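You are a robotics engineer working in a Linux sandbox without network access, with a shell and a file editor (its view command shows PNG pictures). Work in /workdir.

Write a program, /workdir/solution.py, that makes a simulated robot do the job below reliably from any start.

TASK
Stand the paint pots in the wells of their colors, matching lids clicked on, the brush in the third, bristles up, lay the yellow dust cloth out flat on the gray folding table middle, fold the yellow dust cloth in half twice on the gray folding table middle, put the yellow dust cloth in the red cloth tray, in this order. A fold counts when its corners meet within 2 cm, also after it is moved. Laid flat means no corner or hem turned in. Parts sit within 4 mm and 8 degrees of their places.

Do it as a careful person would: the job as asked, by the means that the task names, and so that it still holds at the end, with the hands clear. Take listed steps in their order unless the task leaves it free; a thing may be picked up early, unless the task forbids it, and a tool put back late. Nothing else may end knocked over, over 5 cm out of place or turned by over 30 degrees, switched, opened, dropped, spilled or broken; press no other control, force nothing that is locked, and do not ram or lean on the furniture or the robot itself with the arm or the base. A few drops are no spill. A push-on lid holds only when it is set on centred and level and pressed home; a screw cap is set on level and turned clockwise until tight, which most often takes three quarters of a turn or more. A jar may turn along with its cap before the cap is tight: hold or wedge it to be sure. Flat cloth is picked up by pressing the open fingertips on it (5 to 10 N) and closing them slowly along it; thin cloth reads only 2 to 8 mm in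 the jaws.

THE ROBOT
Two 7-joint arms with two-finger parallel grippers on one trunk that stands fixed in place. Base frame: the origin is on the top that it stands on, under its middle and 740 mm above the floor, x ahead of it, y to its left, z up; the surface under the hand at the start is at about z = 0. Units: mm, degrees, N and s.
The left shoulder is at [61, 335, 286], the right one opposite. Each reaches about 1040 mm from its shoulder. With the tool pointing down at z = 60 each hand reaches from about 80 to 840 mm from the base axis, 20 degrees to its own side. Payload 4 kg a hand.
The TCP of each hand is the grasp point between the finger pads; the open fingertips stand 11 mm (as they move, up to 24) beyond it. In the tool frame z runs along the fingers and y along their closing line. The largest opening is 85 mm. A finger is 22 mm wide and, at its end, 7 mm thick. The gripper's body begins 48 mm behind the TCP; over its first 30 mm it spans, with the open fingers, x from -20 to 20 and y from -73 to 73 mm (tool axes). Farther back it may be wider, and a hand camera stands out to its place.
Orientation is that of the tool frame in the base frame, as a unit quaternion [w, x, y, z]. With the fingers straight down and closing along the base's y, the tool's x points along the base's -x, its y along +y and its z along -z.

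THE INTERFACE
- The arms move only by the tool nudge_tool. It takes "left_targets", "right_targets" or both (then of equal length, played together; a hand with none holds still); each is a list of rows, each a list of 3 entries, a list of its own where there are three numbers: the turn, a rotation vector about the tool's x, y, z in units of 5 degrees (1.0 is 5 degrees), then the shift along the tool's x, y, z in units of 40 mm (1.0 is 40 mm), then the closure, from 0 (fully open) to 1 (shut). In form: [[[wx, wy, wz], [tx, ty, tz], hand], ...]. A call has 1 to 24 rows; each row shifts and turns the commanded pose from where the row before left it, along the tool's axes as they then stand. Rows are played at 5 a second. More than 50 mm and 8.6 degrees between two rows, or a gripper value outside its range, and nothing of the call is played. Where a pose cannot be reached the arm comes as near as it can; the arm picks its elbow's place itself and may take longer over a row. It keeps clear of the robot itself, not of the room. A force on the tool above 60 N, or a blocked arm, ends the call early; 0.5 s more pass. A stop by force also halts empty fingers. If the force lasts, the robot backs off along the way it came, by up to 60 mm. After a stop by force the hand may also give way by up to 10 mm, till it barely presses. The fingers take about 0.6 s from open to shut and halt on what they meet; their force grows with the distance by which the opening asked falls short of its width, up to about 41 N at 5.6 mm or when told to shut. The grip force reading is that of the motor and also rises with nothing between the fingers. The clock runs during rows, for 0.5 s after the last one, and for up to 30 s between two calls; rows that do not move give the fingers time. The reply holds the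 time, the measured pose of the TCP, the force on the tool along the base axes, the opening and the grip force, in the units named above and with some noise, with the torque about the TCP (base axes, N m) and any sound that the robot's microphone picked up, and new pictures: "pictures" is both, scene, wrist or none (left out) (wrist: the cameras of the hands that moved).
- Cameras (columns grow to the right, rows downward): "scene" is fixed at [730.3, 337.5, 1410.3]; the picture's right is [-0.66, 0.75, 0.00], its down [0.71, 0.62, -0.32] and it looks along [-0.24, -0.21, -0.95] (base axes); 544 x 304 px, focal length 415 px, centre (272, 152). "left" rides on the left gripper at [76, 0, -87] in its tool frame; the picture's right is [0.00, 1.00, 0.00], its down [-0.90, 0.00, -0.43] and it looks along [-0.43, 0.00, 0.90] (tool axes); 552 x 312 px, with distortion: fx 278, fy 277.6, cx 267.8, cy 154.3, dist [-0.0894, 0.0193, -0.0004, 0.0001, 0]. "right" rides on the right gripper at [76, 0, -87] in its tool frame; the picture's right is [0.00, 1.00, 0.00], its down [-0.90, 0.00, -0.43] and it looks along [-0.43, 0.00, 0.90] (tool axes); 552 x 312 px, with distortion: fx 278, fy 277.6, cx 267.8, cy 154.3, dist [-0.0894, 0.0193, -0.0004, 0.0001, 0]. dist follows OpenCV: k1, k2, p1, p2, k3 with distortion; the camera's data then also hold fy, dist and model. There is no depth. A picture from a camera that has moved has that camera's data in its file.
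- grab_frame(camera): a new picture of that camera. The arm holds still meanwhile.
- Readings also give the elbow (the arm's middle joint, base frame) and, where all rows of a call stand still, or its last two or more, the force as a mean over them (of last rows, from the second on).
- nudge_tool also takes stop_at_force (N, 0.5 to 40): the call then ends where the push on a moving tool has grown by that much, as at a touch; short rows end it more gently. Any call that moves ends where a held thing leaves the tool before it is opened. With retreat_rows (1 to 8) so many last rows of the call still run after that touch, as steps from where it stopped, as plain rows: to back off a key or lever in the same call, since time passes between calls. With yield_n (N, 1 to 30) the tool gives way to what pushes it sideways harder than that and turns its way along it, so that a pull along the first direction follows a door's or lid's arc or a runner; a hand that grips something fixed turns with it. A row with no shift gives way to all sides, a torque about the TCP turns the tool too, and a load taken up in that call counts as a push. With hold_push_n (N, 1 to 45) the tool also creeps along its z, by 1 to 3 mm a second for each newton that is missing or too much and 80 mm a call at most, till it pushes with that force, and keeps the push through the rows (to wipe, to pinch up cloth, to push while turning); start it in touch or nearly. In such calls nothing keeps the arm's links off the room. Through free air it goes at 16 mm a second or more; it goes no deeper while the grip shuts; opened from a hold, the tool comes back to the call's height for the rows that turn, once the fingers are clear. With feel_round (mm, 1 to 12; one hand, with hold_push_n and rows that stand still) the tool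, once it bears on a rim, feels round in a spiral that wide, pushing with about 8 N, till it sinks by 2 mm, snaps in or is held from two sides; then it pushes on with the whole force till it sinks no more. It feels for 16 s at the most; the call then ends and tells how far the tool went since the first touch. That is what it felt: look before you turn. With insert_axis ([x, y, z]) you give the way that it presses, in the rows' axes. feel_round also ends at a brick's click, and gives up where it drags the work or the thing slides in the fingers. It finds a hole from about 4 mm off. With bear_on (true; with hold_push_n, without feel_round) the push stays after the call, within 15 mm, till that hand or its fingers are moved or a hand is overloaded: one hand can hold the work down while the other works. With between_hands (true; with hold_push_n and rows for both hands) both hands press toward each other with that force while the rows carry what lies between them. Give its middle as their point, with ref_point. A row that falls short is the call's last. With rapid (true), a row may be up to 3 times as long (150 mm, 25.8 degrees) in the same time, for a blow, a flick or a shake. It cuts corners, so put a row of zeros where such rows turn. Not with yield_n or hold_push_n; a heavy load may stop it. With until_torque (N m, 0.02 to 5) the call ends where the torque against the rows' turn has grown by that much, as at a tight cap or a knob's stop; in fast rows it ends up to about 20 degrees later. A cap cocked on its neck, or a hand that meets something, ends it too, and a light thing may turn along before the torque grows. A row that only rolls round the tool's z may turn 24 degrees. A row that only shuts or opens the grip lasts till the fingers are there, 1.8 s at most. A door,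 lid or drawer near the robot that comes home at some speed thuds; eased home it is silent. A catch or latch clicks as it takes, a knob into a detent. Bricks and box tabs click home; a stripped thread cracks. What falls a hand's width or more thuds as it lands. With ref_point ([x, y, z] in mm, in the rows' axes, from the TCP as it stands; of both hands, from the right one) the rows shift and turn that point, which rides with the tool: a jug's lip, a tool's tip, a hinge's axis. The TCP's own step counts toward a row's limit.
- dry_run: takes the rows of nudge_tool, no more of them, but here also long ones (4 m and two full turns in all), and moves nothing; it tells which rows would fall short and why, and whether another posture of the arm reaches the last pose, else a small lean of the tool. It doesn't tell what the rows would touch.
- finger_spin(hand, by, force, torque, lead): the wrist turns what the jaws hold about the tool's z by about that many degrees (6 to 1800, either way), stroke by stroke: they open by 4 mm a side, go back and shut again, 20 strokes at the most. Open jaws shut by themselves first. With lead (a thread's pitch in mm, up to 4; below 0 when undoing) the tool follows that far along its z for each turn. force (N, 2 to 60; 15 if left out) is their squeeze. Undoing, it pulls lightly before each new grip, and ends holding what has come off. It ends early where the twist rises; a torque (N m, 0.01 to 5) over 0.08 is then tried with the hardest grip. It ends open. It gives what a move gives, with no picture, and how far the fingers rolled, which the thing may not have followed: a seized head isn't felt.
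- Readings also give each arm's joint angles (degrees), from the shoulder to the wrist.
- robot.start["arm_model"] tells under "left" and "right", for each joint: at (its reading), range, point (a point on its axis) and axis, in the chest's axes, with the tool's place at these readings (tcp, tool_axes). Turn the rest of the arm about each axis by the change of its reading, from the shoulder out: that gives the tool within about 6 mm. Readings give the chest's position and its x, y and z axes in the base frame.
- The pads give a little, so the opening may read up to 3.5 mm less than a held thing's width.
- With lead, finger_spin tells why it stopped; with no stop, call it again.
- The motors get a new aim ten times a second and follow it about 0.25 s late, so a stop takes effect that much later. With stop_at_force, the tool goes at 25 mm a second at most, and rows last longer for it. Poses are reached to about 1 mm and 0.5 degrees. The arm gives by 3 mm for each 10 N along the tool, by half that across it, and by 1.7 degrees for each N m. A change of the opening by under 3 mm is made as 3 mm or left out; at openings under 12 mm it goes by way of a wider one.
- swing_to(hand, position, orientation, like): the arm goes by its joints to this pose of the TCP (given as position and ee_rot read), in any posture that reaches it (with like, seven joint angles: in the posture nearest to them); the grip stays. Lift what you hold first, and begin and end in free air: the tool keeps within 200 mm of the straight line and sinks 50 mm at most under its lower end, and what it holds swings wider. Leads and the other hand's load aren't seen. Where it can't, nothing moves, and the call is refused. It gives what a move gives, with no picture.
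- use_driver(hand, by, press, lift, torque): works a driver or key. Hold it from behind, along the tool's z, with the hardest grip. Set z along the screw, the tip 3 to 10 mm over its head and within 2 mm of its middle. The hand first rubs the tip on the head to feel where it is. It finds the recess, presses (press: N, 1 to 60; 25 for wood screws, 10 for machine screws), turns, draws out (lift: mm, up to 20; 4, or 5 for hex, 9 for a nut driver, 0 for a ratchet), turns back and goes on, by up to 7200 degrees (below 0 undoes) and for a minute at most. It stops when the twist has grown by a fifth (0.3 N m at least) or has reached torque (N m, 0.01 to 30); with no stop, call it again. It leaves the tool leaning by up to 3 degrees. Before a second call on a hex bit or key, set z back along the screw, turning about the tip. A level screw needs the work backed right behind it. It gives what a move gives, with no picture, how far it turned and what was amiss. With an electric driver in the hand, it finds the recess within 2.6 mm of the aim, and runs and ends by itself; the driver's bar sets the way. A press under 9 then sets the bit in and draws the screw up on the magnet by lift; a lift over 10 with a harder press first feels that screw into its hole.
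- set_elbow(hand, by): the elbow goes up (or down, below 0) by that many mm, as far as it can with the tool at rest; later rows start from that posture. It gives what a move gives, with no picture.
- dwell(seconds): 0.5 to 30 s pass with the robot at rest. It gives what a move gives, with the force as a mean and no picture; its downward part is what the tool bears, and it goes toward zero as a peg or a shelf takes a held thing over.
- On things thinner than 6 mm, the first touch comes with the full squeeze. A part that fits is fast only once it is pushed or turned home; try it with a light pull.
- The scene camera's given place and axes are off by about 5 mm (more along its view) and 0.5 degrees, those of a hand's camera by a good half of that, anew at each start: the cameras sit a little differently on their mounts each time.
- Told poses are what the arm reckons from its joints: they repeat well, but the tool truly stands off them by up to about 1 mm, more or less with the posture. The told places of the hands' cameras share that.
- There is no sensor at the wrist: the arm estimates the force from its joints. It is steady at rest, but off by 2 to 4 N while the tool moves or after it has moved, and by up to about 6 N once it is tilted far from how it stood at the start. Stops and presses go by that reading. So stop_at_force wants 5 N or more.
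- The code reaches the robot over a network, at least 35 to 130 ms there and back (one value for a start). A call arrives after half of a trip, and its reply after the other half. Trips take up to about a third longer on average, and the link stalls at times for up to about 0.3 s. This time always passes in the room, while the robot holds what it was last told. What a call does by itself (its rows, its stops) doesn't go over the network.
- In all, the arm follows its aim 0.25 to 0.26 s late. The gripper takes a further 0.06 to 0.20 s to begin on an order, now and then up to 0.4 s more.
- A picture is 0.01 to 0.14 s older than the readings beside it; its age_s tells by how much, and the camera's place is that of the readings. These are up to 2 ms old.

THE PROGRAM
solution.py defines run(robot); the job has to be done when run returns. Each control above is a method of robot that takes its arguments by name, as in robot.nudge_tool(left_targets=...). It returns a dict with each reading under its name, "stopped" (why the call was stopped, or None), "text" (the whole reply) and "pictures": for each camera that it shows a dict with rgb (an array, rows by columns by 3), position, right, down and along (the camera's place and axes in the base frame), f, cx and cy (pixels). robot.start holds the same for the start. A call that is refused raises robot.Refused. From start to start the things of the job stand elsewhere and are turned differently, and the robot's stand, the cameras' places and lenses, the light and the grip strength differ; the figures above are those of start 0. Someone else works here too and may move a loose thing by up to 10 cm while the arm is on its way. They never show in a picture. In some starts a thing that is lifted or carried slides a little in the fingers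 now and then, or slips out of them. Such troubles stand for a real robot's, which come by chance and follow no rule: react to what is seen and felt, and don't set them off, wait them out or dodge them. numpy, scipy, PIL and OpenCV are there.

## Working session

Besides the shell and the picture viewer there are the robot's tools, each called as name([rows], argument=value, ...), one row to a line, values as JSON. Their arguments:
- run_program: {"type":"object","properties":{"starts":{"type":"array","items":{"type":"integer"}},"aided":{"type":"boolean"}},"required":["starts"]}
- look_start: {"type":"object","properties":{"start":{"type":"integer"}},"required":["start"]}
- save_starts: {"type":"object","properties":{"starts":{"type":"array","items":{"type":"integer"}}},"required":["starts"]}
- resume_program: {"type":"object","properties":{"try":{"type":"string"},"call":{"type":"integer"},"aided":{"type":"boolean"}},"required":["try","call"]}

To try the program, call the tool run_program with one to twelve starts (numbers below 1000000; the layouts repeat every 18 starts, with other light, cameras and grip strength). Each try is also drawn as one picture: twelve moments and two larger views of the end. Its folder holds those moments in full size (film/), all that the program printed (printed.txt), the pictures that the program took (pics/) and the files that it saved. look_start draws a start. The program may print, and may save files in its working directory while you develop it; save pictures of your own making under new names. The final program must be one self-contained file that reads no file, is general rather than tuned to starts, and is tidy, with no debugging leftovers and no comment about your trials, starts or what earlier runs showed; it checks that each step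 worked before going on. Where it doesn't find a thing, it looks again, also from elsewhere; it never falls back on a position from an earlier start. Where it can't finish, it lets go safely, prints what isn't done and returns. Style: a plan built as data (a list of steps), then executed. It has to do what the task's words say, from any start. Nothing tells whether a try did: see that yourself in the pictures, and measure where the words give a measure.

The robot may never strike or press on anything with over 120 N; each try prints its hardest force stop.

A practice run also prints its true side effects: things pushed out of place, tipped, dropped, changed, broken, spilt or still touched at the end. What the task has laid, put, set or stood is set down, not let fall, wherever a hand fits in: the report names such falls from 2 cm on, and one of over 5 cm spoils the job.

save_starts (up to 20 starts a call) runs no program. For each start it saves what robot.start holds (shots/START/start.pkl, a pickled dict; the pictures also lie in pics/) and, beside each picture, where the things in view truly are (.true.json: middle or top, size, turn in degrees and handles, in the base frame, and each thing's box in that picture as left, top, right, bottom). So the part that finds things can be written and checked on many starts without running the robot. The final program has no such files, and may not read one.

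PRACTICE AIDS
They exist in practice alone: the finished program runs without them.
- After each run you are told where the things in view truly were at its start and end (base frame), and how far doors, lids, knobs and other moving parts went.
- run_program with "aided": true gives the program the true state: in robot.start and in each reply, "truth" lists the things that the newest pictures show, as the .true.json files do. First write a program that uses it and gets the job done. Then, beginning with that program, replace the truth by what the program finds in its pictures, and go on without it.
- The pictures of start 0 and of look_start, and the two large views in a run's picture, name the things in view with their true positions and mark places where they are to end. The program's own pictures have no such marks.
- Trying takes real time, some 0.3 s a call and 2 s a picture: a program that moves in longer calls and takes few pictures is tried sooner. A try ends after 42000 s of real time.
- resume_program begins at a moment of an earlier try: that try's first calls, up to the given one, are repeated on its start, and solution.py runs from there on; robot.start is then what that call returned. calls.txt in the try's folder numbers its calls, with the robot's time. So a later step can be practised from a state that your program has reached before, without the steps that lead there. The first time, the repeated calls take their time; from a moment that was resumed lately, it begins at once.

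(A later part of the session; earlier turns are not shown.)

```bash
cd /workdir; cat src/g_cloth.py
```

```text
# ---------------------------------------------------------------- handling the cloth
# Most moves with the cloth are of one kind: pinch it, let it hang, glide it onto the table and let go.
# Held by two corners it spreads out. Held by the ends of its middle line it falls in half, corner on corner.

MIDDLE_SIZE = 400.0
ROBOT_BLOCKS = [block((0, 0), (0, 0), 50, 60), block((0, 0), (42, 0), 32, 110),
                block((61, 335), (61, 335), 54, 300), block((61, -335), (61, -335), 54, 300)]


@dataclasses.dataclass
class Grip:
    """A place to pinch: the fingers close along the heading, give or take the play in degrees."""
    xy: np.ndarray
    heading: float
    opening: float
    play: float = 0.0
    height: float = 2.0
    scoop: bool = False         # the finger ahead stands still, and the other comes to it
    upright: float = 12.0       # the lean that costs one

    @property
    def held(self):
        return self.xy + heading(self.heading) * self.opening / 2 * self.scoop

    def stroke(self, low, opening):
        """The pose at this opening of a scoop that began in the pose low."""
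        ahead = heading(self.heading)
        roll = math.degrees(math.asin(min(0.45, self.height / (opening + 7))))
        c, s = heading(roll)
        z = max(self.height, (opening + 7) * s) - s * opening / 2
        side = across(ahead)
        return tip_pose(self.held - ahead * c * opening / 2, z, low[3], side * (low[4:6] @ side) + ahead * roll, opening)


@dataclasses.dataclass
class Hold:
    """How the cloth hangs from its grips, and how it is to lie behind them when it has landed."""
    grips: list
    span: float                 # between the hands when the cloth is taut
    drop: float                 # from the fingertips down to the hem
    lead: float                 # of the cloth ahead of the hands
    width: float
    body: float = None          # held by an edge or a corner: the heading from there into the cloth
    lean: float = 0.0           # of the fingers, as they let go
    bias: tuple = (0.0, 0.0)    # of the pinches, forward and to the left's advantage
    straight: float = 0.0       # the cost of landing 30 degrees off the robot's forward direction
    stray: float = 25.0         # the cost of landing wholly outside the table's middle
    after: object = None        # from the landed cloth's corners to the cost of what comes next

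    @property
    def glide(self):
        """Distances ahead and heights of the fingertips that lay the cloth out behind them, hem first."""
        drop = self.drop
        return np.array([(0, drop + 18), (70, drop - 22), (drop / 2 + 58, drop / 2), (drop + 14, 32), (drop + 36, 18)])


class ClothHandler:
    """Plans and makes single moves with the cloth."""

    def __init__(self, scene):
        self.scene, self.body = scene, scene.body

    @staticmethod
    def pinch_ways(hand, grip):
        """The ways down onto a grip, with their costs."""
        ways, costs = [], []
        for turn in (0.0, -grip.play, grip.play)[:3 if grip.play else 1]:
            for yaw in hand.yaws(grip.xy, grip.heading + 90 + turn):
                for lean in (0, -4, 4, -10, 10, -20, 20):
                    low = tip_pose(grip.xy + heading(yaw) * lean * 0.4, grip.height + abs(lean) * 0.17, yaw,
                                   heading(yaw) * lean, grip.opening)
                    if grip.scoop:
                        low = moved(grip.stroke(low, grip.opening), dz=abs(lean) * 0.17)
                    ways.append([moved(low, dz=SAFE_HEIGHT), moved(low, dz=40), low])
                    costs.append((turn / 30) ** 2 + (lean / grip.upright) ** 2)
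        return np.array(ways), np.array(costs)

    def pinches(self, grips, keep=3):
        """The cheapest ways to take the grips, no two of them alike in their wrists' turns: (cost, {hand: (grip, pose)})."""
        found = []
        for hands in itertools.permutations(self.body.hands, len(grips)):
            options = [self.pinch_ways(hand, grip) for hand, grip in zip(hands, grips)]
            trials = [Rehearsal(hand, ways, self.body.blocks(), steps=1) for hand, (ways, _) in zip(hands, options)]
            costs = [trial.cost + extra for trial, (_, extra) in zip(trials, options)]
            picks = np.array(list(itertools.product(*[np.argsort(cost)[:10] for cost in costs])))
            total = sum(cost[pick] for cost, pick in zip(costs, picks.T))
            if len(hands) == 2:
                gaps = gap_between(trials[0].balls[picks[:, 0]], COARSE_RADII, trials[1].balls[picks[:, 1]], COARSE_RADII)
                total = total + 2 * squeeze(gaps.min(1), 10, 45)
            seen = []
            for i in np.argsort(total):
                lows = np.array([trial.ways[pick, -1] for trial, pick in zip(trials, picks[i])])
                if total[i] < FORBIDDEN and all(abs(lows[:, 3] - other).max() > 90 for other in seen):
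                    seen.append(lows[:, 3])
                    found.append((float(total[i]), dict(zip(hands, zip(grips, lows)))))
        return sorted(found, key=lambda option: option[0])[:keep]

    def ease(self, grips):
        """The cost of taking these grips."""
        return min([FORBIDDEN] + [cost for cost, _ in self.pinches(grips, 1)])

    def outside(self, corners):
        """The share of a rectangle that lies outside the table's middle."""
        u, v = (share.reshape(-1, 1) for share in np.meshgrid(*[np.linspace(0.03, 0.97, 12)] * 2))
        points = corners[..., :1, :] + u * (corners[..., 1:2, :] - corners[..., :1, :]) \
            + v * (corners[..., 3:, :] - corners[..., :1, :])
        return np.clip((abs(points - self.scene.middle).max(-1) - MIDDLE_SIZE / 2) / 24 + 0.5, 0, 1).mean(-1)

    def room(self, points):
        """How far these places on the table are from the robot and from all that stands there."""
        return plan_gap(points, np.array(ROBOT_BLOCKS + self.body.things())).min(-1)

    def landings(self, hold):
        """Places to land the cloth on: rows of cost, the hands' last x and y, and their course; and the cloth's corners."""
        length, run = hold.drop + hold.lead, hold.glide[-1, 0]
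        shifts = np.array([(x, y) for x in range(-40, 161, 20) for y in range(-120, 121, 30)], float)
        centres = self.scene.middle + shifts
        swept = np.array([(u, v) for u in np.linspace(-run, 15, 9) for v in np.linspace(-0.5, 0.5, 9) * hold.width])
        rows, corners = [], []
        for course in range(-180, 180, 15):
            ends = centres + heading(course) * (length / 2 - hold.lead)
            shapes = centres[:, None] + rectangle((0, 0), course, length, hold.width)
            cost = hold.stray * self.outside(shapes) + (shifts ** 2).sum(1) / 130 ** 2 + hold.straight * (course / 30) ** 2 \
                + 2 * squeeze(self.room(ends[:, None] + spun(swept, course)).min(1), 4, 25)
            best = np.argsort(cost)[[0, 1, 2, 4, 7, 11, 17, 25]]
            rows.append(np.c_[cost[best], ends[best], np.full(len(best), course)]), corners.append(shapes[best])
        rows, corners = np.vstack(rows), np.vstack(corners)
        return rows[rows[:, 0] < FORBIDDEN], corners[rows[:, 0] < FORBIDDEN]

    @staticmethod
    def flights(hold, taken, ends, courses):
        """For each landing, each hand's keys from the pinch to the end of the glide, and how far the cloth turns."""
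        glide, places = hold.glide, np.array([grip.xy for grip, _ in taken.values()])
        centre = places.mean(0)
        line = bearing(places[0] - places[-1]) if len(places) == 2 else hold.body + 90
        if hold.body is None:
            turns = wrap(courses - line - 90, 180)
        else:
            ahead = line + 90 + 180 * (abs(wrap(line + 90 - hold.body)) < 90)
            turns = wrap(courses - ahead)
        onward, before = (np.array([heading(angle) for angle in angles]) for angles in (courses, courses - turns))
        shares = np.r_[0, 0, 0.33, 0.67, [1] * (1 + len(glide))]
        flights = {}
        for (hand, (grip, low)), side in zip(taken.items(), (1, -1) if len(places) == 2 else (0,)):
            half = np.array([[heading(line + turn * share) * side for share in shares] for turn in turns])
            keys = np.zeros(half.shape[:2] + (7,))
            keys[:, :, :2] = centre + (ends - onward * glide[-1, 0] - centre)[:, None] * shares[:, None] + half * hold.span / 2
            keys[:, 5:, :2] += onward[:, None] * glide[:, :1]
            keys[:, 0, :2] = grip.xy
            keys[:, :, 2] = np.r_[min(110.0, hold.drop / 2), [hold.drop + 45] * 4, glide[:, 1]]
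            twist = 0.0
            if hold.body is not None and side:
                twist = wrap(bearing(-heading(line) * side - heading(ahead)) - grip.heading)
            keys[:, :, 3] = low[3] + turns[:, None] * shares + twist * np.r_[0, 0.5, [1] * (3 + len(glide))]
            flights[hand] = keys
        wishes = onward[:, None] * hold.lean * np.r_[[0] * (2 + len(glide)), 0.4, 0.9, 1][:, None]
        leans = easy_leans({hand: keys[:, :, :3].reshape(-1, 3) for hand, keys in flights.items()}, wishes.reshape(-1, 2))
        for hand, (grip, low) in taken.items():
            keys = flights[hand]
            keys[:, :, 4:6] = leans[hand].reshape(wishes.shape)
            keys[:, 0, 4:6] = (keys[:, 0, 4:6] + low[4:6]) / 2
            flights[hand] = np.concatenate([np.tile(low, (len(turns), 1, 1)), by_tips(keys)], 1)
            on_left = np.sign(before @ across(centre - grip.xy))
            flights[hand][:, :2, :2] += (before * (hold.bias[0] + hold.bias[1] * on_left[:, None]))[:, None]
        return flights, turns

    def plan(self, hold):
        """The best pinch and flight for a hold: (cost, the pinch, each hand's keys, the landed cloth's corners)."""
        pinches, options = self.pinches(hold.grips), []
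        rows, shapes = self.landings(hold) if pinches else ((), ())
        for cost, taken in pinches if len(rows) else ():
            flights, turns = self.flights(hold, taken, rows[:, 1:3], rows[:, 3])
            total = cost + rows[:, 0] + (turns / 120) ** 2
            easy = np.ones(len(rows), bool)
            for hand, keys in flights.items():
                azimuth = np.degrees(np.arctan2(*(keys[:, :, 1::-1] - hand.model.shoulder[1::-1]).transpose(2, 0, 1)))
                easy &= abs(keys[:, :, 3] - azimuth).max(1) < 185
            picks = np.flatnonzero(easy)[np.argsort(total[easy])[:48]]
            if len(picks):
                rated = total[picks] + self.body.rate({hand: keys[picks] for hand, keys in flights.items()})
                options += [(value, total[i], taken, {hand: keys[i] for hand, keys in flights.items()}, shapes[i])
                            for value, i in zip(rated, picks)]
        options.sort(key=lambda option: option[0])
        for i, (_, cost, taken, flights, shape) in enumerate(options[:3] if options and options[0][0] >= FORBIDDEN else ()):
            value, flights = self.body.polish(flights, np.r_[[0.02] * (len(hold.glide) + 4), 0.1, 0.3])
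            options[i] = (cost + value, cost, taken, flights, shape)
        best, tried = None, []
        for value, _, taken, flights, shape in sorted(options, key=lambda option: option[0]):
            if value >= FORBIDDEN or len(tried) == 16 or best and value >= best[0] - 0.3:
                break
            if all(abs(shape - other).max() > 45 for other in tried):
                tried.append(shape)
                value += min(FORBIDDEN / 2, hold.after(shape)) if hold.after else 0
                if not best or value < best[0]:
                    best = (value, taken, flights, shape)
        return best

    def touch_down(self, lows, force):
        """Sets the fingertips on the cloth in these poses, one for each hand."""
        body = self.body
        body.travel({hand: moved(low, dz=SAFE_HEIGHT) for hand, low in lows.items()})
        body.play_out(Path(*lows).to(*[moved(low, dz=14) for low in lows.values()])
                      .to(*[moved(low, dz=1) for low in lows.values()], rows=2))
        body.play(Path(*lows).wait(4), hold_push_n=force)

    def pinch(self, taken, flights):
        """Pinches the cloth up and lifts it a little; gives the thickness that each hand holds."""
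        body, hands = self.body, list(taken)
        grips, lows = [grip for grip, _ in taken.values()], [flights[hand][0] for hand in hands]
        self.touch_down(dict(zip(hands, lows)), 7)
        path = Path(*hands)
        if grips[0].scoop:
            for opening in np.arange(grips[0].opening - 3.5, 6, -3.5):
                path.to(*[grip.stroke(low, opening) + moved(hand.aim - low, opening=0)
                          for hand, grip, low in zip(hands, grips, lows)])
        else:
            path.grip(14, 2)
        body.play(path.grip(0), hold_push_n=7)
        body.play_out(Path(*hands).up(25, speed=60))
        return np.array([hand.opening for hand in hands])

    def let_go(self, hands, opening=44.0):
        self.body.play_out(Path(*hands).grip(opening, 2).wait(2).up(40, speed=110).up(70))

    def lay(self, plan):
        """Pinches the cloth, lets it hang and glides it onto the table; tells whether the pinch took."""
        _, taken, flights, _ = plan
        hands, keys = list(flights), [way[1:] for way in flights.values()]
        took = self.pinch(taken, flights).min() > 0.8
        if took:
            self.body.play_out(Path(*hands).through([k[:1] for k in keys], 130).through([k[1:6] for k in keys], 190).wait(4))
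            self.body.play_out(Path(*hands).through([k[6:8] for k in keys], 150).through([k[8:] for k in keys], 90))
        else:
            self.body.play_out(Path(*hands).up(-15, speed=60))
        self.let_go(hands)
        return took

    def pat(self, spots, outward, height=2.0):
        """Presses creases flat with the shut fingertips, spot after spot, each time coming down outward."""
        for _, taken in self.pinches([Grip(spots[-1], bearing(outward), 0.0, 25, height, upright=8)], 1):
            (hand, (_, low)), = taken.items()
            lows = [moved(low, spot - spots[-1]) for spot in spots]
            self.body.travel({hand: moved(lows[0], -outward * 25, 90)})
            path = Path(hand).to(moved(lows[0], -outward * 25, 24))
            for low in lows:
                self.body.play_out(path.to(moved(low, dz=3), speed=60))
                self.body.play(Path(hand).wait(self.PAT_ROWS), hold_push_n=self.PAT_FORCE)
                path = Path(hand).to(moved(low, dz=10))
            self.body.play_out(path.up(90))

    PAT_ROWS, PAT_FORCE = 8, 15

    def drag(self, corners, goal):
        """Slides a folded cloth, with the open fingertips pressed on its middle, till its corners lie at the goal."""
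        hand, start, end = self.body.left, corners.mean(0), goal.mean(0)
        diagonal = bearing(corners[3] - corners[1])
        shares, ways, costs = np.linspace(0, 1, 7), [], []
        for bow, late, yaw, lean in itertools.product((0, 0.1, 0.2, -0.1), (0.0, 0.35), hand.yaws(start, diagonal + 90),
                                                      (0, -8, 8)):
            places = start + np.outer(shares, end - start) + np.outer(np.sin(np.pi * shares ** 0.7), across(end - start) * bow)
            turns = wrap(bearing(goal[3] - goal[1]) - diagonal) * np.clip((shares - late) / 0.6, 0, 1)
            room = self.room(np.array([place + spun(corners - start, turn) for place, turn in zip(places, turns)]))
            ways.append([tip_pose(place, 7, yaw + turn, heading(yaw + turn) * lean, 80) for place, turn in zip(places, turns)])
            costs.append(abs(bow) * 8 + abs(lean) / 4 + late + 3 * np.minimum(squeeze(room[1:].min(), 0, 30), 20))
        costs = self.body.rate({hand: np.array(ways)}) + costs
        if costs.min() >= FORBIDDEN:
            raise Trouble("no way to slide the cloth")
        way = np.array(ways[np.argmin(costs)])
        self.touch_down({hand: way[0]}, 9)
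        self.body.play(Path(hand).through([way[1:] + np.eye(7)[2] * (hand.aim[2] - way[0, 2])], 90).wait(1), hold_push_n=9)
        self.body.play_out(Path(hand).up(30, speed=80).up(70))
```

```bash
cd /workdir; cat src/h_work.py src/i_main.py src/dev.py src/dev2.py src/x8.py build.sh lib.py
```

```text
# ---------------------------------------------------------------- the steps with the cloth
# A folded cloth's corners are kept in one order. Folded once: the open corner and the crease's end on the side that
# is turned over next, then the crease's other end and the other open corner. Folded twice, they end with the four
# corners that meet.

HALF, QUARTER = np.array([270.0, 163.0]), np.array([163.0, 135.0])


def ordered(quad, like):
    """The corners of a four-sided figure in the order of those of a like one."""
    orders = [np.roll(quad[::step], shift, 0) for step in (1, -1) for shift in range(4)]
    return min(orders, key=lambda order: ((order - order.mean(0) - like + like.mean(0)) ** 2).sum())


class ClothWork:
    """Spreading, folding and stowing the cloth; each step ends with a look at what it has done."""
    BIAS, SCOOPS, OVER, TURN_LEAN, SWEEP = (-2.0, 3.0), (44, 41, 46), 3.0, 40.0, "lean"
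    OVERHANG, FACE_LEAN, TRAY_LEAN = 30.0, 70.0, 25.0

    def __init__(self, scene):
        self.scene, self.body, self.handler = scene, scene.body, ClothHandler(scene)
        self.near, self.corners, self.first_fold = None, None, None
        self.random = np.random.default_rng(0)

    def see(self, height, yaw=0.0, z=2.0):
        """The cloth from above, whole if it can be had; it is sought all over the table if need be."""
        body, scene = self.body, self.scene
        if rows_between(body.right.aim, body.rest_pose(body.right)) > 0.5:
            body.travel({body.right: body.rest_pose(body.right)})
        spots, sheet = [spot[0] for spot in SURVEY + FURTHER], None
        for attempt in range(len(spots)):
            view = scene.look(self.near, height, yaw, ahead=0.17 * height)
            try:
                sheet = Sheet(view, self.near, z=z)
            except Trouble:
                self.near, height = np.array(spots[attempt], float), 500
                continue
            self.near = sheet.centre
            if sheet.whole or attempt >= 3:
                return sheet
            height, yaw = min(height + 50, 560), (30, -30, 60)[attempt]
        raise Trouble("the cloth was not found")

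    # ------------------------------------------------------------ spreading

    def corner_holds(self, sheet, luck):
        """Ways to hang the cloth by one corner or two, the most promising first."""
        holds, corners = [], sheet.corners()[:5]
        grips = {corner: Grip(corner.xy + heading(corner.inward) * 20, corner.inward, 40, 20) for corner in corners}
        for a, b in itertools.combinations(corners, 2):
            gap, hem = apart(a.xy, b.xy), abs(wrap(a.index - b.index, len(sheet.outline)))
            side, other = CLOTH if gap > 285 else CLOTH[::-1]
            if 110 < gap < CLOTH[0] + 12 and not sheet.folded:
                worth = math.sqrt(a.trust * b.trust) * (1.0 if hem < side + 25 else 0.3)
                holds.append((worth, Hold([grips[a], grips[b]], side - 30, other - 24, 14, side,
                                          bearing(sheet.centre - (a.xy + b.xy) / 2),
                                          after=lambda corners: self.handler.ease(self.fold_hold(corners).grips))))
        for corner in corners:
            holds.append((0.02 + 0.08 * corner.trust,
                          Hold([grips[corner]], 0, math.hypot(*CLOTH) - 30, 20, 200, corner.inward, stray=3)))
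        return [hold for _, hold in sorted(holds, key=lambda pair: -pair[0] * self.random.uniform(luck, 1))]

    def spread(self, sheet, luck):
        """Lifts the cloth and lays it down anew; gives the places at which it was pinched, as it now lies."""
        for hold in self.corner_holds(sheet, luck):
            plan = self.handler.plan(hold)
            if plan:
                if self.handler.lay(plan):
                    self.near = plan[3].mean(0)
                return plan[3][:2]
        raise Trouble("no corner of the cloth can be reached")

    def lay_flat(self):
        scene = self.scene
        scene.heap, pinched = [], ()
        self.near = scene.middle + (40, -30) if self.near is None else self.near
        scene.tray.find(scene.look(scene.tray.xy, 400, -20, ahead=60))
        for attempt in range(10):
            sheet = self.see(520 if attempt else 430)
            if sheet.fits(CLOTH, 0.9, 14, 22):
                quad = sheet.quad()
                for corner in {min(range(4), key=lambda i: apart(quad[i], xy)) for xy in pinched}:
                    outward = unit(unit(quad[corner] - quad[corner - 1]) + unit(quad[corner] - quad[corner - 3]))
                    self.handler.pat([quad[corner] - outward * 24], outward)
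                sheet = self.see(520) if len(pinched) else sheet
                if sheet.fits(CLOTH, 0.94, 10, 14) and self.handler.outside(sheet.quad()) < 0.3:
                    self.first_fold = self.handler.plan(self.fold_hold(sheet.quad()))
                    if self.first_fold:
                        return
            pinched = self.spread(sheet, 1.0 if attempt < 2 else 0.3)
        raise Trouble("the cloth does not come to lie flat")

    # ------------------------------------------------------------ folding

    def fold_hold(self, corners):
        """The hold by the middles of the long sides."""
        corners = np.roll(corners, -int(apart(corners[1], corners[2]) > apart(corners[0], corners[1])), 0)
        a, b = corners[:2].mean(0), corners[2:].mean(0)
        line = unit(b - a)
        return Hold([Grip(xy, bearing(line) + 90, 40) for xy in (a + line * 12, b - line * 12)],
                    apart(a, b) - 26, CLOTH[0] / 2 - 20, 12, CLOTH[1], lean=-35, bias=self.BIAS, straight=3,
                    after=lambda half: self.turn_over(half[[3, 0, 1, 2]] - (12, 0), self.SCOOPS[0])[0])

    def fold_once(self):
        if not self.handler.lay(self.first_fold):
            raise Trouble("the middles of the cloth's sides could not be taken")
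        self.check_half(self.first_fold[3][[3, 0, 1, 2]])

    def check_half(self, corners):
        self.near = corners.mean(0)
        sheet = self.see(380)
        self.corners = ordered(sheet.quad(), corners)
        if not sheet.fits(HALF, 0.9, 13, 20):
            raise Trouble("the first fold is not true")

    def turn_over(self, corners, depth):
        """The best way to scoop up one end and lay it on the other: (cost, the pinch, each hand's keys)."""
        along = unit(corners[1] - corners[0])
        onward = across(along) * np.sign((corners[3] - corners[0]) @ across(along))
        insets = np.array([along * 14, -along * 14])
        grips = [Grip(xy + onward * (depth / 2 - 5), bearing(onward), depth + 10, height=2.5, scoop=True, upright=6)
                 for xy in corners[:2] + insets]
        goals = corners[[3, 2]] + insets - onward * (depth - self.OVER)
        arc = ((0.12, 36), (0.32, 68), (0.55, 80), (0.78, 58), (0.94, 30), (1, 20), (1.16, 36))
        wishes = np.outer([0.15, -0.1, -0.45, -0.8, -1, -1, -1], onward * self.TURN_LEAN)
        best = (math.inf, None, None)
        for cost, taken in self.handler.pinches(grips):
            keys = {hand: np.array([pose(grip.held + (goal - grip.held) * share, z, low[3], opening=0) for share, z in arc])
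                    for (hand, (grip, low)), goal in zip(taken.items(), goals)}
            for hand, leans in easy_leans({hand: way[:, :3] for hand, way in keys.items()}, wishes).items():
                keys[hand][:, 4:6] = leans
                keys[hand] = np.vstack([taken[hand][1], by_tips(keys[hand])])
            cost += self.body.rate({hand: way[None] for hand, way in keys.items()})[0]
            best = min(best, (cost, taken, keys), key=lambda option: option[0])
        if 4 < best[0] < 10 * FORBIDDEN:
            cost, keys = self.body.polish(best[2], np.array([0, 0.02, 0.02, 0.02, 0.02, 0.05, 0.2, 0.1]))
            best = (cost + 1, best[1], keys)
        return best

    def pat_end(self, corners, depths, height):
        """Presses flat what the fingers have creased at the two corners of an end: the first two of these."""
        along, outward = unit(corners[1] - corners[0]), unit(corners[0] - corners[3])
        for corner, inset in ((corners[0], along * 13), (corners[1], -along * 13)):
            self.handler.pat([corner + inset - outward * depth for depth in depths], outward, height)

    def scoop(self):
        """Takes both layers of one end in the two hands; gives their keys for the fold and the depth of the pinch."""
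        body = self.body
        for depth in self.SCOOPS:
            cost, taken, keys = self.turn_over(self.corners, depth)
            if cost >= FORBIDDEN:
                goal = rectangle((max(self.scene.middle[0] + 50, 260), self.scene.middle[1] - 30), 0, *HALF[::-1])[[3, 0, 1, 2]]
                self.handler.drag(self.corners, goal)
                self.check_half(goal)
                continue
            held = self.handler.pinch(taken, keys)
            if held[0] > 4.2 and held[1] > 3.0 and held.max() < 10.5:
                return keys, depth
            body.play_out(Path(*taken).up(-20, speed=60))
            body.play_out(Path(*taken).to(*[moved(way[0], dz=5) for way in keys.values()], rows=5).up(60))
            self.pat_end(self.corners, (30, 14), 3)
            self.check_half(self.corners)
        raise Trouble("both layers of the cloth's end could not be taken")

    def fold_again(self):
        body = self.body
        keys, depth = self.scoop()
        hands, half = list(keys), self.corners
        onward = heading(bearing(half[2:].mean(0) - half[:2].mean(0)))
        body.play_out(Path(*hands).through([keys[hand][1:5] for hand in hands], 110)
                      .through([keys[hand][5:7] for hand in hands], 70).wait(1))
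        if self.SWEEP == "lean":
            body.play_out(Path(*hands).to(*[moved(hand.aim, dz=max(0, 29 * math.sin(math.radians(abs(hand.aim[4:6] @ onward))) - 11),
                                                  opening=44) for hand in hands], rows=3).wait(2))
            path = Path(*hands).to(*[moved(hand.aim, onward * (depth + 5), 12) for hand in hands], speed=70)
        else:
            body.play_out(Path(*hands).grip(36, 3).wait(2))
            path = Path(*hands).to(*[tip_pose(tip_of(hand.aim)[:2] + onward * 8, 13, hand.aim[3],
                                              hand.aim[4:6] - onward * (hand.aim[4:6] @ onward), 36) for hand in hands], speed=70)
            path.to(*[moved(p, onward * (depth + 12)) for p in path.ends()], speed=70)
        body.play_out(path.up(40, speed=110).up(70))
        quarter = np.array([(half[0] + half[3]) / 2, (half[1] + half[2]) / 2, half[2], half[3]])
        self.near = quarter.mean(0)
        quarter = ordered(self.see(260, z=3).quad(), quarter)
        self.pat_end(quarter[::-1], (38, 22, 8), 5)
        sheet = self.see(260, z=3)
        self.corners = ordered(sheet.quad(), quarter)
        if not sheet.fits(QUARTER, 0.88, 16, 20):
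            raise Trouble("the second fold is not true")

    # ------------------------------------------------------------ into the tray

    def slide_to_edge(self):
        """Slides the folded cloth till the corners that meet stand out over the table's left edge."""
        edge, shape = self.scene.middle[1] + HALF_TABLE[1], self.corners - self.corners[3]
        shape = spun(shape, 120 - bearing(-shape[1]))
        for short in (14, 0, 0, 0):
            goal = shape + (400, edge + self.OVERHANG - short)
            self.handler.drag(self.corners, goal)
            self.near = goal.mean(0)
            quad = ordered(self.see(260, 30, 3).quad(), goal)
            self.corners = spun(shape - shape[1], bearing(quad[0] - quad[1] + quad[3] - quad[2])
                                - bearing(shape[0] - shape[1] + shape[3] - shape[2])) + quad[1]
            if abs(self.corners[3, 1] - edge - self.OVERHANG) < 4:
                return
        raise Trouble("the cloth did not come to the table's edge")

    def tray_flight(self):
        """The hand's keys from the grip on the corners that meet, over the table and down into the tray."""
        tray, corners, hand = self.scene.tray, self.corners, self.body.left
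        outward = unit(corners[3] - corners[1])
        facing, edge = bearing(outward), self.scene.middle[1] + HALF_TABLE[1]
        grip = corners[3] - outward * (corners[3, 1] - edge - 11 * abs(outward[0]) - 4) / outward[1]
        drop, slant = apart(grip, corners[1]), wrap(facing - bearing(corners[3] - corners[2]))
        ways, costs = [], []
        for turn, side, hanging, landing in itertools.product(range(4), (-90, 90), (20, 32, 44), (self.TRAY_LEAN, 16)):
            yaw = tray.yaw + 90 * turn
            course = facing + wrap(yaw + slant - facing)
            ahead, slack = heading(course), (np.roll(tray.INSIDE, turn) - QUARTER) / 2
            end = tray.xy + ahead * (drop - math.hypot(*QUARTER) / 2) \
                - spun((slack - np.minimum(20, slack)) * np.sign(heading(slant)), yaw)
            rise = ((0, 4, self.FACE_LEAN), (5, 50, self.FACE_LEAN - 15), (50, 160, 40), (110, drop + 125, 20))
            glide = ((drop + 26, drop + 125, hanging), (drop + 26, drop + 50, hanging), (drop - 6, drop + 2, hanging),
                     (drop / 2 - 16, drop / 2 + 4, (hanging + landing) / 2), (18, 38, landing), (0, 12, landing))
            ways.append([tip_pose(grip - outward * back, z, facing + side, -outward * lean) for back, z, lean in rise]
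                        + [tip_pose(end - ahead * back, z, course + side, -ahead * lean) for back, z, lean in glide])
            costs.append(abs(hanging - 30) / 20 + (self.TRAY_LEAN - landing) / 2 + turn % 2)
        costs = self.body.rate({hand: np.array(ways)}) + costs
        if costs.min() >= FORBIDDEN:
            raise Trouble("no way into the tray")
        return np.array(ways[np.argmin(costs)]), outward

    def stow(self):
        body, hand, tray = self.body, self.body.left, self.scene.tray
        tray.find(self.scene.look(tray.xy, 400, -20, ahead=60))
        self.slide_to_edge()
        keys, outward = self.tray_flight()
        beside = moved(keys[0], outward * 55, opening=70)
        body.travel({hand: moved(beside, dz=135)})
        body.play_out(Path(hand).to(beside).to(moved(keys[0], opening=70), speed=70).wait(1))
        body.play_out(Path(hand).grip(14, 4).grip(0).wait(2))
        if hand.opening < 2.5:
            body.play_out(Path(hand).grip(70, 3).to(beside, speed=70).up(135))
            raise Trouble("the fingers missed the folded cloth")
        body.play_out(Path(hand).through([keys[1:3]], 110).through([keys[3:5]], 190).through([keys[5:6]], 120).wait(5))
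        body.play_out(Path(hand).through([keys[6:8]], 130).through([keys[8:]], 80).wait(1))
        axes, loose = axes_of(hand.aim), moved(hand.aim, opening=32)
        loose[:3] += axes[:, 1] * np.sign(axes[2, 1]) * 14
        body.play_out(Path(hand).to(loose, rows=3).wait(2))
        body.play_out(Path(hand).to(loose - np.r_[axes[:, 2] * 45, np.zeros(4)], speed=70).up(90))
        self.near = tray.xy
        quad = self.see(280, -20, tray.FLOOR + 3).quad()
        i = int(np.argmin([apart(corner, tip_of(keys[-1])) for corner in quad]))
        outward = unit(quad[i] - quad[i - 2])
        self.handler.pat([quad[i] - outward * depth for depth in (44, 28, 14)], outward, tray.FLOOR + 5)
        sheet = self.see(280, -20, tray.FLOOR + 3)
        if not sheet.fits(QUARTER, 0.85, 18, 25):
            raise Trouble("the cloth does not lie folded in the tray")


# ---------------------------------------------------------------- the job

@dataclasses.dataclass
class Step:
    """A step of the job. Where it fails, the job goes on from the step that is named, or else from the next one."""
    words: str
    action: object
    back_to: str = None
    vital: bool = False


def make_plan(scene):
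    parts, cloth = PartHandler(scene), ClothWork(scene)
    flat = "lay the cloth out flat"
    return [Step("find the things", scene.survey, "find the things", vital=True),
            *[Step(words, functools.partial(parts.fit_in, name)) for words, name in (
                ("stand the cream pot in its well", "cream pot"), ("stand the green pot in its well", "green pot"),
                ("click the cream lid on", "cream lid"), ("click the green lid on", "green lid"),
                ("stand the brush in the third well", "brush"))],
            Step(flat, cloth.lay_flat, flat, vital=True),
            Step("fold the cloth in half", cloth.fold_once, flat, vital=True),
            Step("fold the cloth in half again", cloth.fold_again, flat, vital=True),
            Step("put the cloth in the tray", cloth.stow, flat, vital=True)]


def clear_away(body):
    """Lowers whatever the hands still hold, lets go and takes them up out of the way."""
    for hand in body.hands:
        with contextlib.suppress(Trouble, body.robot.Refused):
            if hand.aim[6] < 5 and hand.opening > 0.8:
                body.play(Path(hand).up(min(-1, 20 - tip_of(hand.aim)[2]), speed=25), stop_at_force=8)
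            if hand.aim[6] < 40 or tip_of(hand.aim)[2] < SAFE_HEIGHT:
                body.play(Path(hand).grip(max(44, hand.aim[6]), 3).up(max(1, SAFE_HEIGHT - tip_of(hand.aim)[2])))


def execute(plan, body, repeats=5):
    """Goes through the plan; gives the steps that are not done."""
    index, undone = 0, []
    while index < len(plan):
        step = plan[index]
        try:
            step.action()
        except (Trouble, body.robot.Refused) as trouble:
            print(f"{step.words}: {trouble}")
            clear_away(body)
            if step.back_to and repeats:
                index, repeats = [other.words for other in plan].index(step.back_to), repeats - 1
                continue
            if step.vital:
                return undone + plan[index:]
            undone.append(step)
        index += 1
    return undone


def run(robot):
    body = Body(robot)
    undone = execute(make_plan(Scene(body)), body)
    clear_away(body)
    print("not done: " + "; ".join(step.words for step in undone) if undone else "all done")

# ---------------------------------------------------------------- DEV
import pickle, time, os, sys, traceback
np.set_printoptions(precision=1, suppress=True, linewidth=200)
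_play, _swing = Body.play, Body.swing
START = int(os.getcwd().split('start')[-1].split('_')[0]) if 'start' in os.getcwd().split('/')[-1] else -1
def log(*a):
    with open('log.txt', 'a') as f: _print(*a, file=f)
_print = print
def print(*a):
    log('PRINT', *a); _print(*a)
def _state(self, h, want):
    log('    ', h.side[0], ' '.join(f'{v:.1f}' for v in h.pose), '| err', ' '.join(f'{v:.1f}' for v in (h.pose - want)[:4]), '| F', ' '.join(f'{v:.1f}' for v in h.force), '| q', *np.degrees(h.joints).round().astype(int))
def _text(self):
    extra = [l for l in self.reply['text'].split('\n') if not l.startswith(('left', 'right', 'chest', 'clock', 'stopped', 'stops so'))]
    if extra: log('     TEXT', extra)
def _who(n=2):
    f, names = sys._getframe(n), []
    while f and len(names) < 3: names.append(f.f_code.co_name); f = f.f_back
    return '<'.join(names)
def _logged(self, path, **o):
    t = time.time(); want = dict(zip(path.hands, path.ends()))
    r = _play(self, path, **o)
    log(f"[{self.reply['clock']:.1f}] {_who()} rows {len(path.rows[path.hands[0]])-1} real {time.time()-t:.0f} {o or ''} {(r or '')[:110]}")
    for h in path.hands: _state(self, h, want[h])
    _text(self)
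    return r
def _swung(self, hand, goal):
    t = time.time(); r = _swing(self, hand, goal)
    log(f"[{self.reply['clock']:.1f}] SWING real {time.time()-t:.0f} {r or ''}"); _state(self, hand, goal); _text(self)
    return r
_elbow = Body.right_elbow
def _elbowed(self, hand):
    q = hand.joints.copy(); t = self.reply['clock']; _elbow(self, hand)
    if t != self.reply['clock']: log(f"[{self.reply['clock']:.1f}] ELBOW from", np.degrees(q).round()); _state(self, hand, hand.aim); _text(self)
Body.play, Body.swing, Body.right_elbow = _logged, _swung, _elbowed
SHOTS = []
class Spy:
    """keeps every picture with the truth beside it"""
    def __init__(self, robot): self.r = robot; self.scene = None; self.tag = ''
    def __getattr__(self, n): return getattr(self.r, n)
    def grab_frame(self, camera):
        r = self.r.grab_frame(camera=camera); T = {t['name']: t for t in r.get('truth', [])}; sc = self.scene
        sh = dict(n=len(SHOTS), tag=self.tag or _who(3), camera=camera, pic=r['pictures'][camera], truth=T, opening={h.side: h.opening for h in sc.body.hands},
                  mount=sc.mount.copy(), gray=sc.gray, pose=sc.hand.pose.copy(), clock=sc.body.reply['clock'])
        SHOTS.append(dict(truth=T, tag=sh['tag'])); self.tag = ''
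        with open('shots.pk', 'ab') as f: pickle.dump(sh, f)
        c = T.get('yellow dust cloth')
        log('SHOT', sh['n'], sh['tag'], *(('CLOTH', np.array(c['own_corners']).astype(int).tolist(), 'open', c['lies_open'], 'top', c['top_z']) if c else ()))
        return r
def spied(robot):
    spy = Spy(robot); init = Scene.__init__
    def __init__(self, body): init(self, body); spy.scene = self
    Scene.__init__ = __init__
    return spy
def last(name):
    return next((s['truth'][name] for s in SHOTS[::-1] if name in s['truth']), None)
class Cap(BaseException): pass
_run, _take = run, Body.take
def _capped(self, reply):
    r = _take(self, reply)
    if reply['clock'] > CAP: raise Cap()
    return r
Body.take = _capped
def cloth_line(tag):
    c = SHOTS[-1]['truth'].get('yellow dust cloth')
    if not c: return f'{tag} no truth'
    C = np.array(c['own_corners']); d = lambda i, j: int(round(np.linalg.norm(C[i] - C[j])))
    return f"{tag} n{len(SHOTS) - 1} open {c['lies_open']} top {c['top_z']:.0f} z {C[:, 2].astype(int).tolist()} 03:{d(0, 3)} 12:{d(1, 2)} 01:{d(0, 1)} 23:{d(2, 3)} 02:{d(0, 2)} 13:{d(1, 3)}"
def watch(cls, name, shoot=None, show=None):
    f = getattr(cls, name)
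    def g(self, *a, **k):
        r = f(self, *a, **k)
        for cam in shoot or ():
            self.body.robot.tag = name; self.body.robot.grab_frame(camera=cam)
        log('EV', round(self.body.reply['clock']), name, show(self, r, *a) if show else '', cloth_line('|') if shoot or name == 'see' else '')
        return r
    setattr(cls, name, g)
def _sheet(self, s, *a):
    size = CLOTH if s.area > 60000 or a[0] > 400 else HALF if s.area > 32000 else QUARTER; l, w = s.flaws(size)
    return f"{'' if s.whole else 'PART '}share {s.area / np.prod(size):.2f} sides {l.round().astype(int).tolist()} worst {w:.0f} rough {s.roughness(s.inside(7)):.1f}"
def _plan(self, p, hold):
    c = last('yellow dust cloth'); C = np.array(c['own_corners'])[:, :2] if c else np.zeros((4, 2))
    at = [f'{np.argmin(d)}@{d.min():.0f}' for g in hold.grips for d in [np.linalg.norm(C - g.xy, axis=1)]]
    return f"{at} span {hold.span:.0f} " + (f"cost {p[0]:.0f} at {p[3].mean(0).round().astype(int).tolist()} course {bearing(p[3][0] - p[3][3]):.0f}" if p else 'none')
watch(ClothWork, 'see', show=_sheet)
watch(ClothHandler, 'plan', show=_plan)
watch(ClothHandler, 'pinch', show=lambda s, r, *a: r)
watch(ClothHandler, 'pat', shoot=['left'])
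watch(ClothHandler, 'drag')
_out = Body.play_out
def _outed(self, path):
    r = _out(self, path); who = _who(2)
    if who.startswith(('fold_again', 'stow')):
        for h in path.hands: self.robot.tag = 'in ' + who.split('<')[0]; self.robot.grab_frame(camera=h.side)
        log('ev', who.split('<')[0], [h.opening for h in path.hands], 'LEFT' if r else '', cloth_line('|'))
    elif r: log('EV left the tool', who)
    return r
Body.play_out = _outed
def run(robot):
    vary(LIST.index(START) if START in LIST else 0)
    try: _run(spied(robot))
    except Cap: log('EV CAP'); _print('CAP')
    except Exception: log('CRASH', traceback.format_exc()); _print('CRASH')
LIST = [0, 1, 2, 3, 4, 5, 7, 8, 9, 12, 13, 16]
CAP = 520
def vary(V):
    ClothWork.SWEEP, ClothWork.TURN_LEAN = (('lean', 40.), ('level', 10.))[V % 2]
    ClothWork.BIAS = (-2., (3., 3., 0.)[V // 2 % 3])
    log('VARIANT', ClothWork.SWEEP, ClothWork.BIAS)
#!/bin/bash
# usage: build.sh [extra files...]
cd /workdir; cat src/[a-z]_*.py "$@" > solution.py; python3 -c "import ast;ast.parse(open('solution.py').read())"
import glob,pickle,numpy as np,cv2
from mont import mont
exec(''.join(open(f).read() for f in sorted(glob.glob('/workdir/src/[a-z]_*.py'))))
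np.set_printoptions(precision=2,suppress=True,linewidth=200)
STARTS=(12,28,48,46,84,64,120,138,156,174,192,210)
def shots(run,s): return pickle.load(open(f'/workdir/runs/{run}_start{s}/shots.pkl','rb'))
def gray_of(S):
    sh=S[0]; v=View(sh['pic'],85,np.zeros(6),np.ones(3)); g,_,ok=v.plan(0,(500,340),140,5); return np.median(sample(v.rgb,v.pixels(np.dstack([g,0*g[...,0]])))[ok],0)
def view_of(sh,gray,mount=np.zeros(6)): return View(sh['pic'],sh['opening'][sh['camera']],mount,gray)
def canvas(v,k=2,gain=110): return cv2.resize(np.clip(v.light[...,::-1]*gain,0,255).astype('u1'),None,fx=k,fy=k,interpolation=cv2.INTER_CUBIC)
def dots(im,px,col=(255,0,0),k=2,r=1):
    for p in np.reshape(px,(-1,2)): cv2.circle(im,tuple(np.round(((p+.5)*k-.5)*16).astype(int).tolist()),r*16,col,-1,cv2.LINE_AA,4)
def all_parts(): return [Pot('green paint pot','green'),Pot('cream paint pot','cream'),Lid('green pot lid','green'),Lid('cream pot lid','cream'),Brush('stubby touch-up brush','handle')]
def layout(n):
    import json; T={}
    for f in glob.glob(f'/workdir/shots/{n%18}/**/*.true.json',recursive=True):
        d=json.load(open(f)); d=d if isinstance(d,list) else d.get('things',d)
        for t in d: T[t['name']]=t
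    return T
def sheet_img(sh,label='',half=230,res=1.15,C=None,extra=None):
    c=sh.centre; g=np.arange(-half,half,res); X,Y=np.meshgrid(c[0]-g,c[1]-g,indexing='ij'); v=sh.view
    im=np.clip(sample(v.light,v.pixels(np.dstack([X,Y,0*X+2])))[...,::-1]*140,0,255).astype('u1').copy()
    to=lambda p:(int(round((c[1]-p[1]+half)/res)),int(round((c[0]-p[0]+half)/res)))
    for p in sh.outline[::5]: cv2.circle(im,to(p),0,(0,0,255),-1)
    for k,p in enumerate(C if C is not None else []): cv2.circle(im,to(p),2,(255,0,0),-1); cv2.putText(im,str(k),to(np.array(p[:2])+(-12,0)),0,.4,(255,255,255))
    cv2.putText(im,label,(3,12),0,.45,(255,255,0),1)
    return im,to
def load(run,s):
    out=[]
    with open(f'/workdir/runs/{run}_start{s}/shots.pk','rb') as f:
        while True:
            try: out.append(pickle.load(f))
            except EOFError: break
    for sh in out:
        if sh['gray'] is None and len(out)>1: sh['gray']=out[1]['gray']
    return out
def seen(sh): return View(sh['pic'],sh['opening'][sh['camera']],sh['mount'],sh['gray'])
def starts_of(run): return sorted(int(d.split('start')[1]) for d in glob.glob(f'/workdir/runs/{run}_start*') if d.split('start')[1].isdigit())
```

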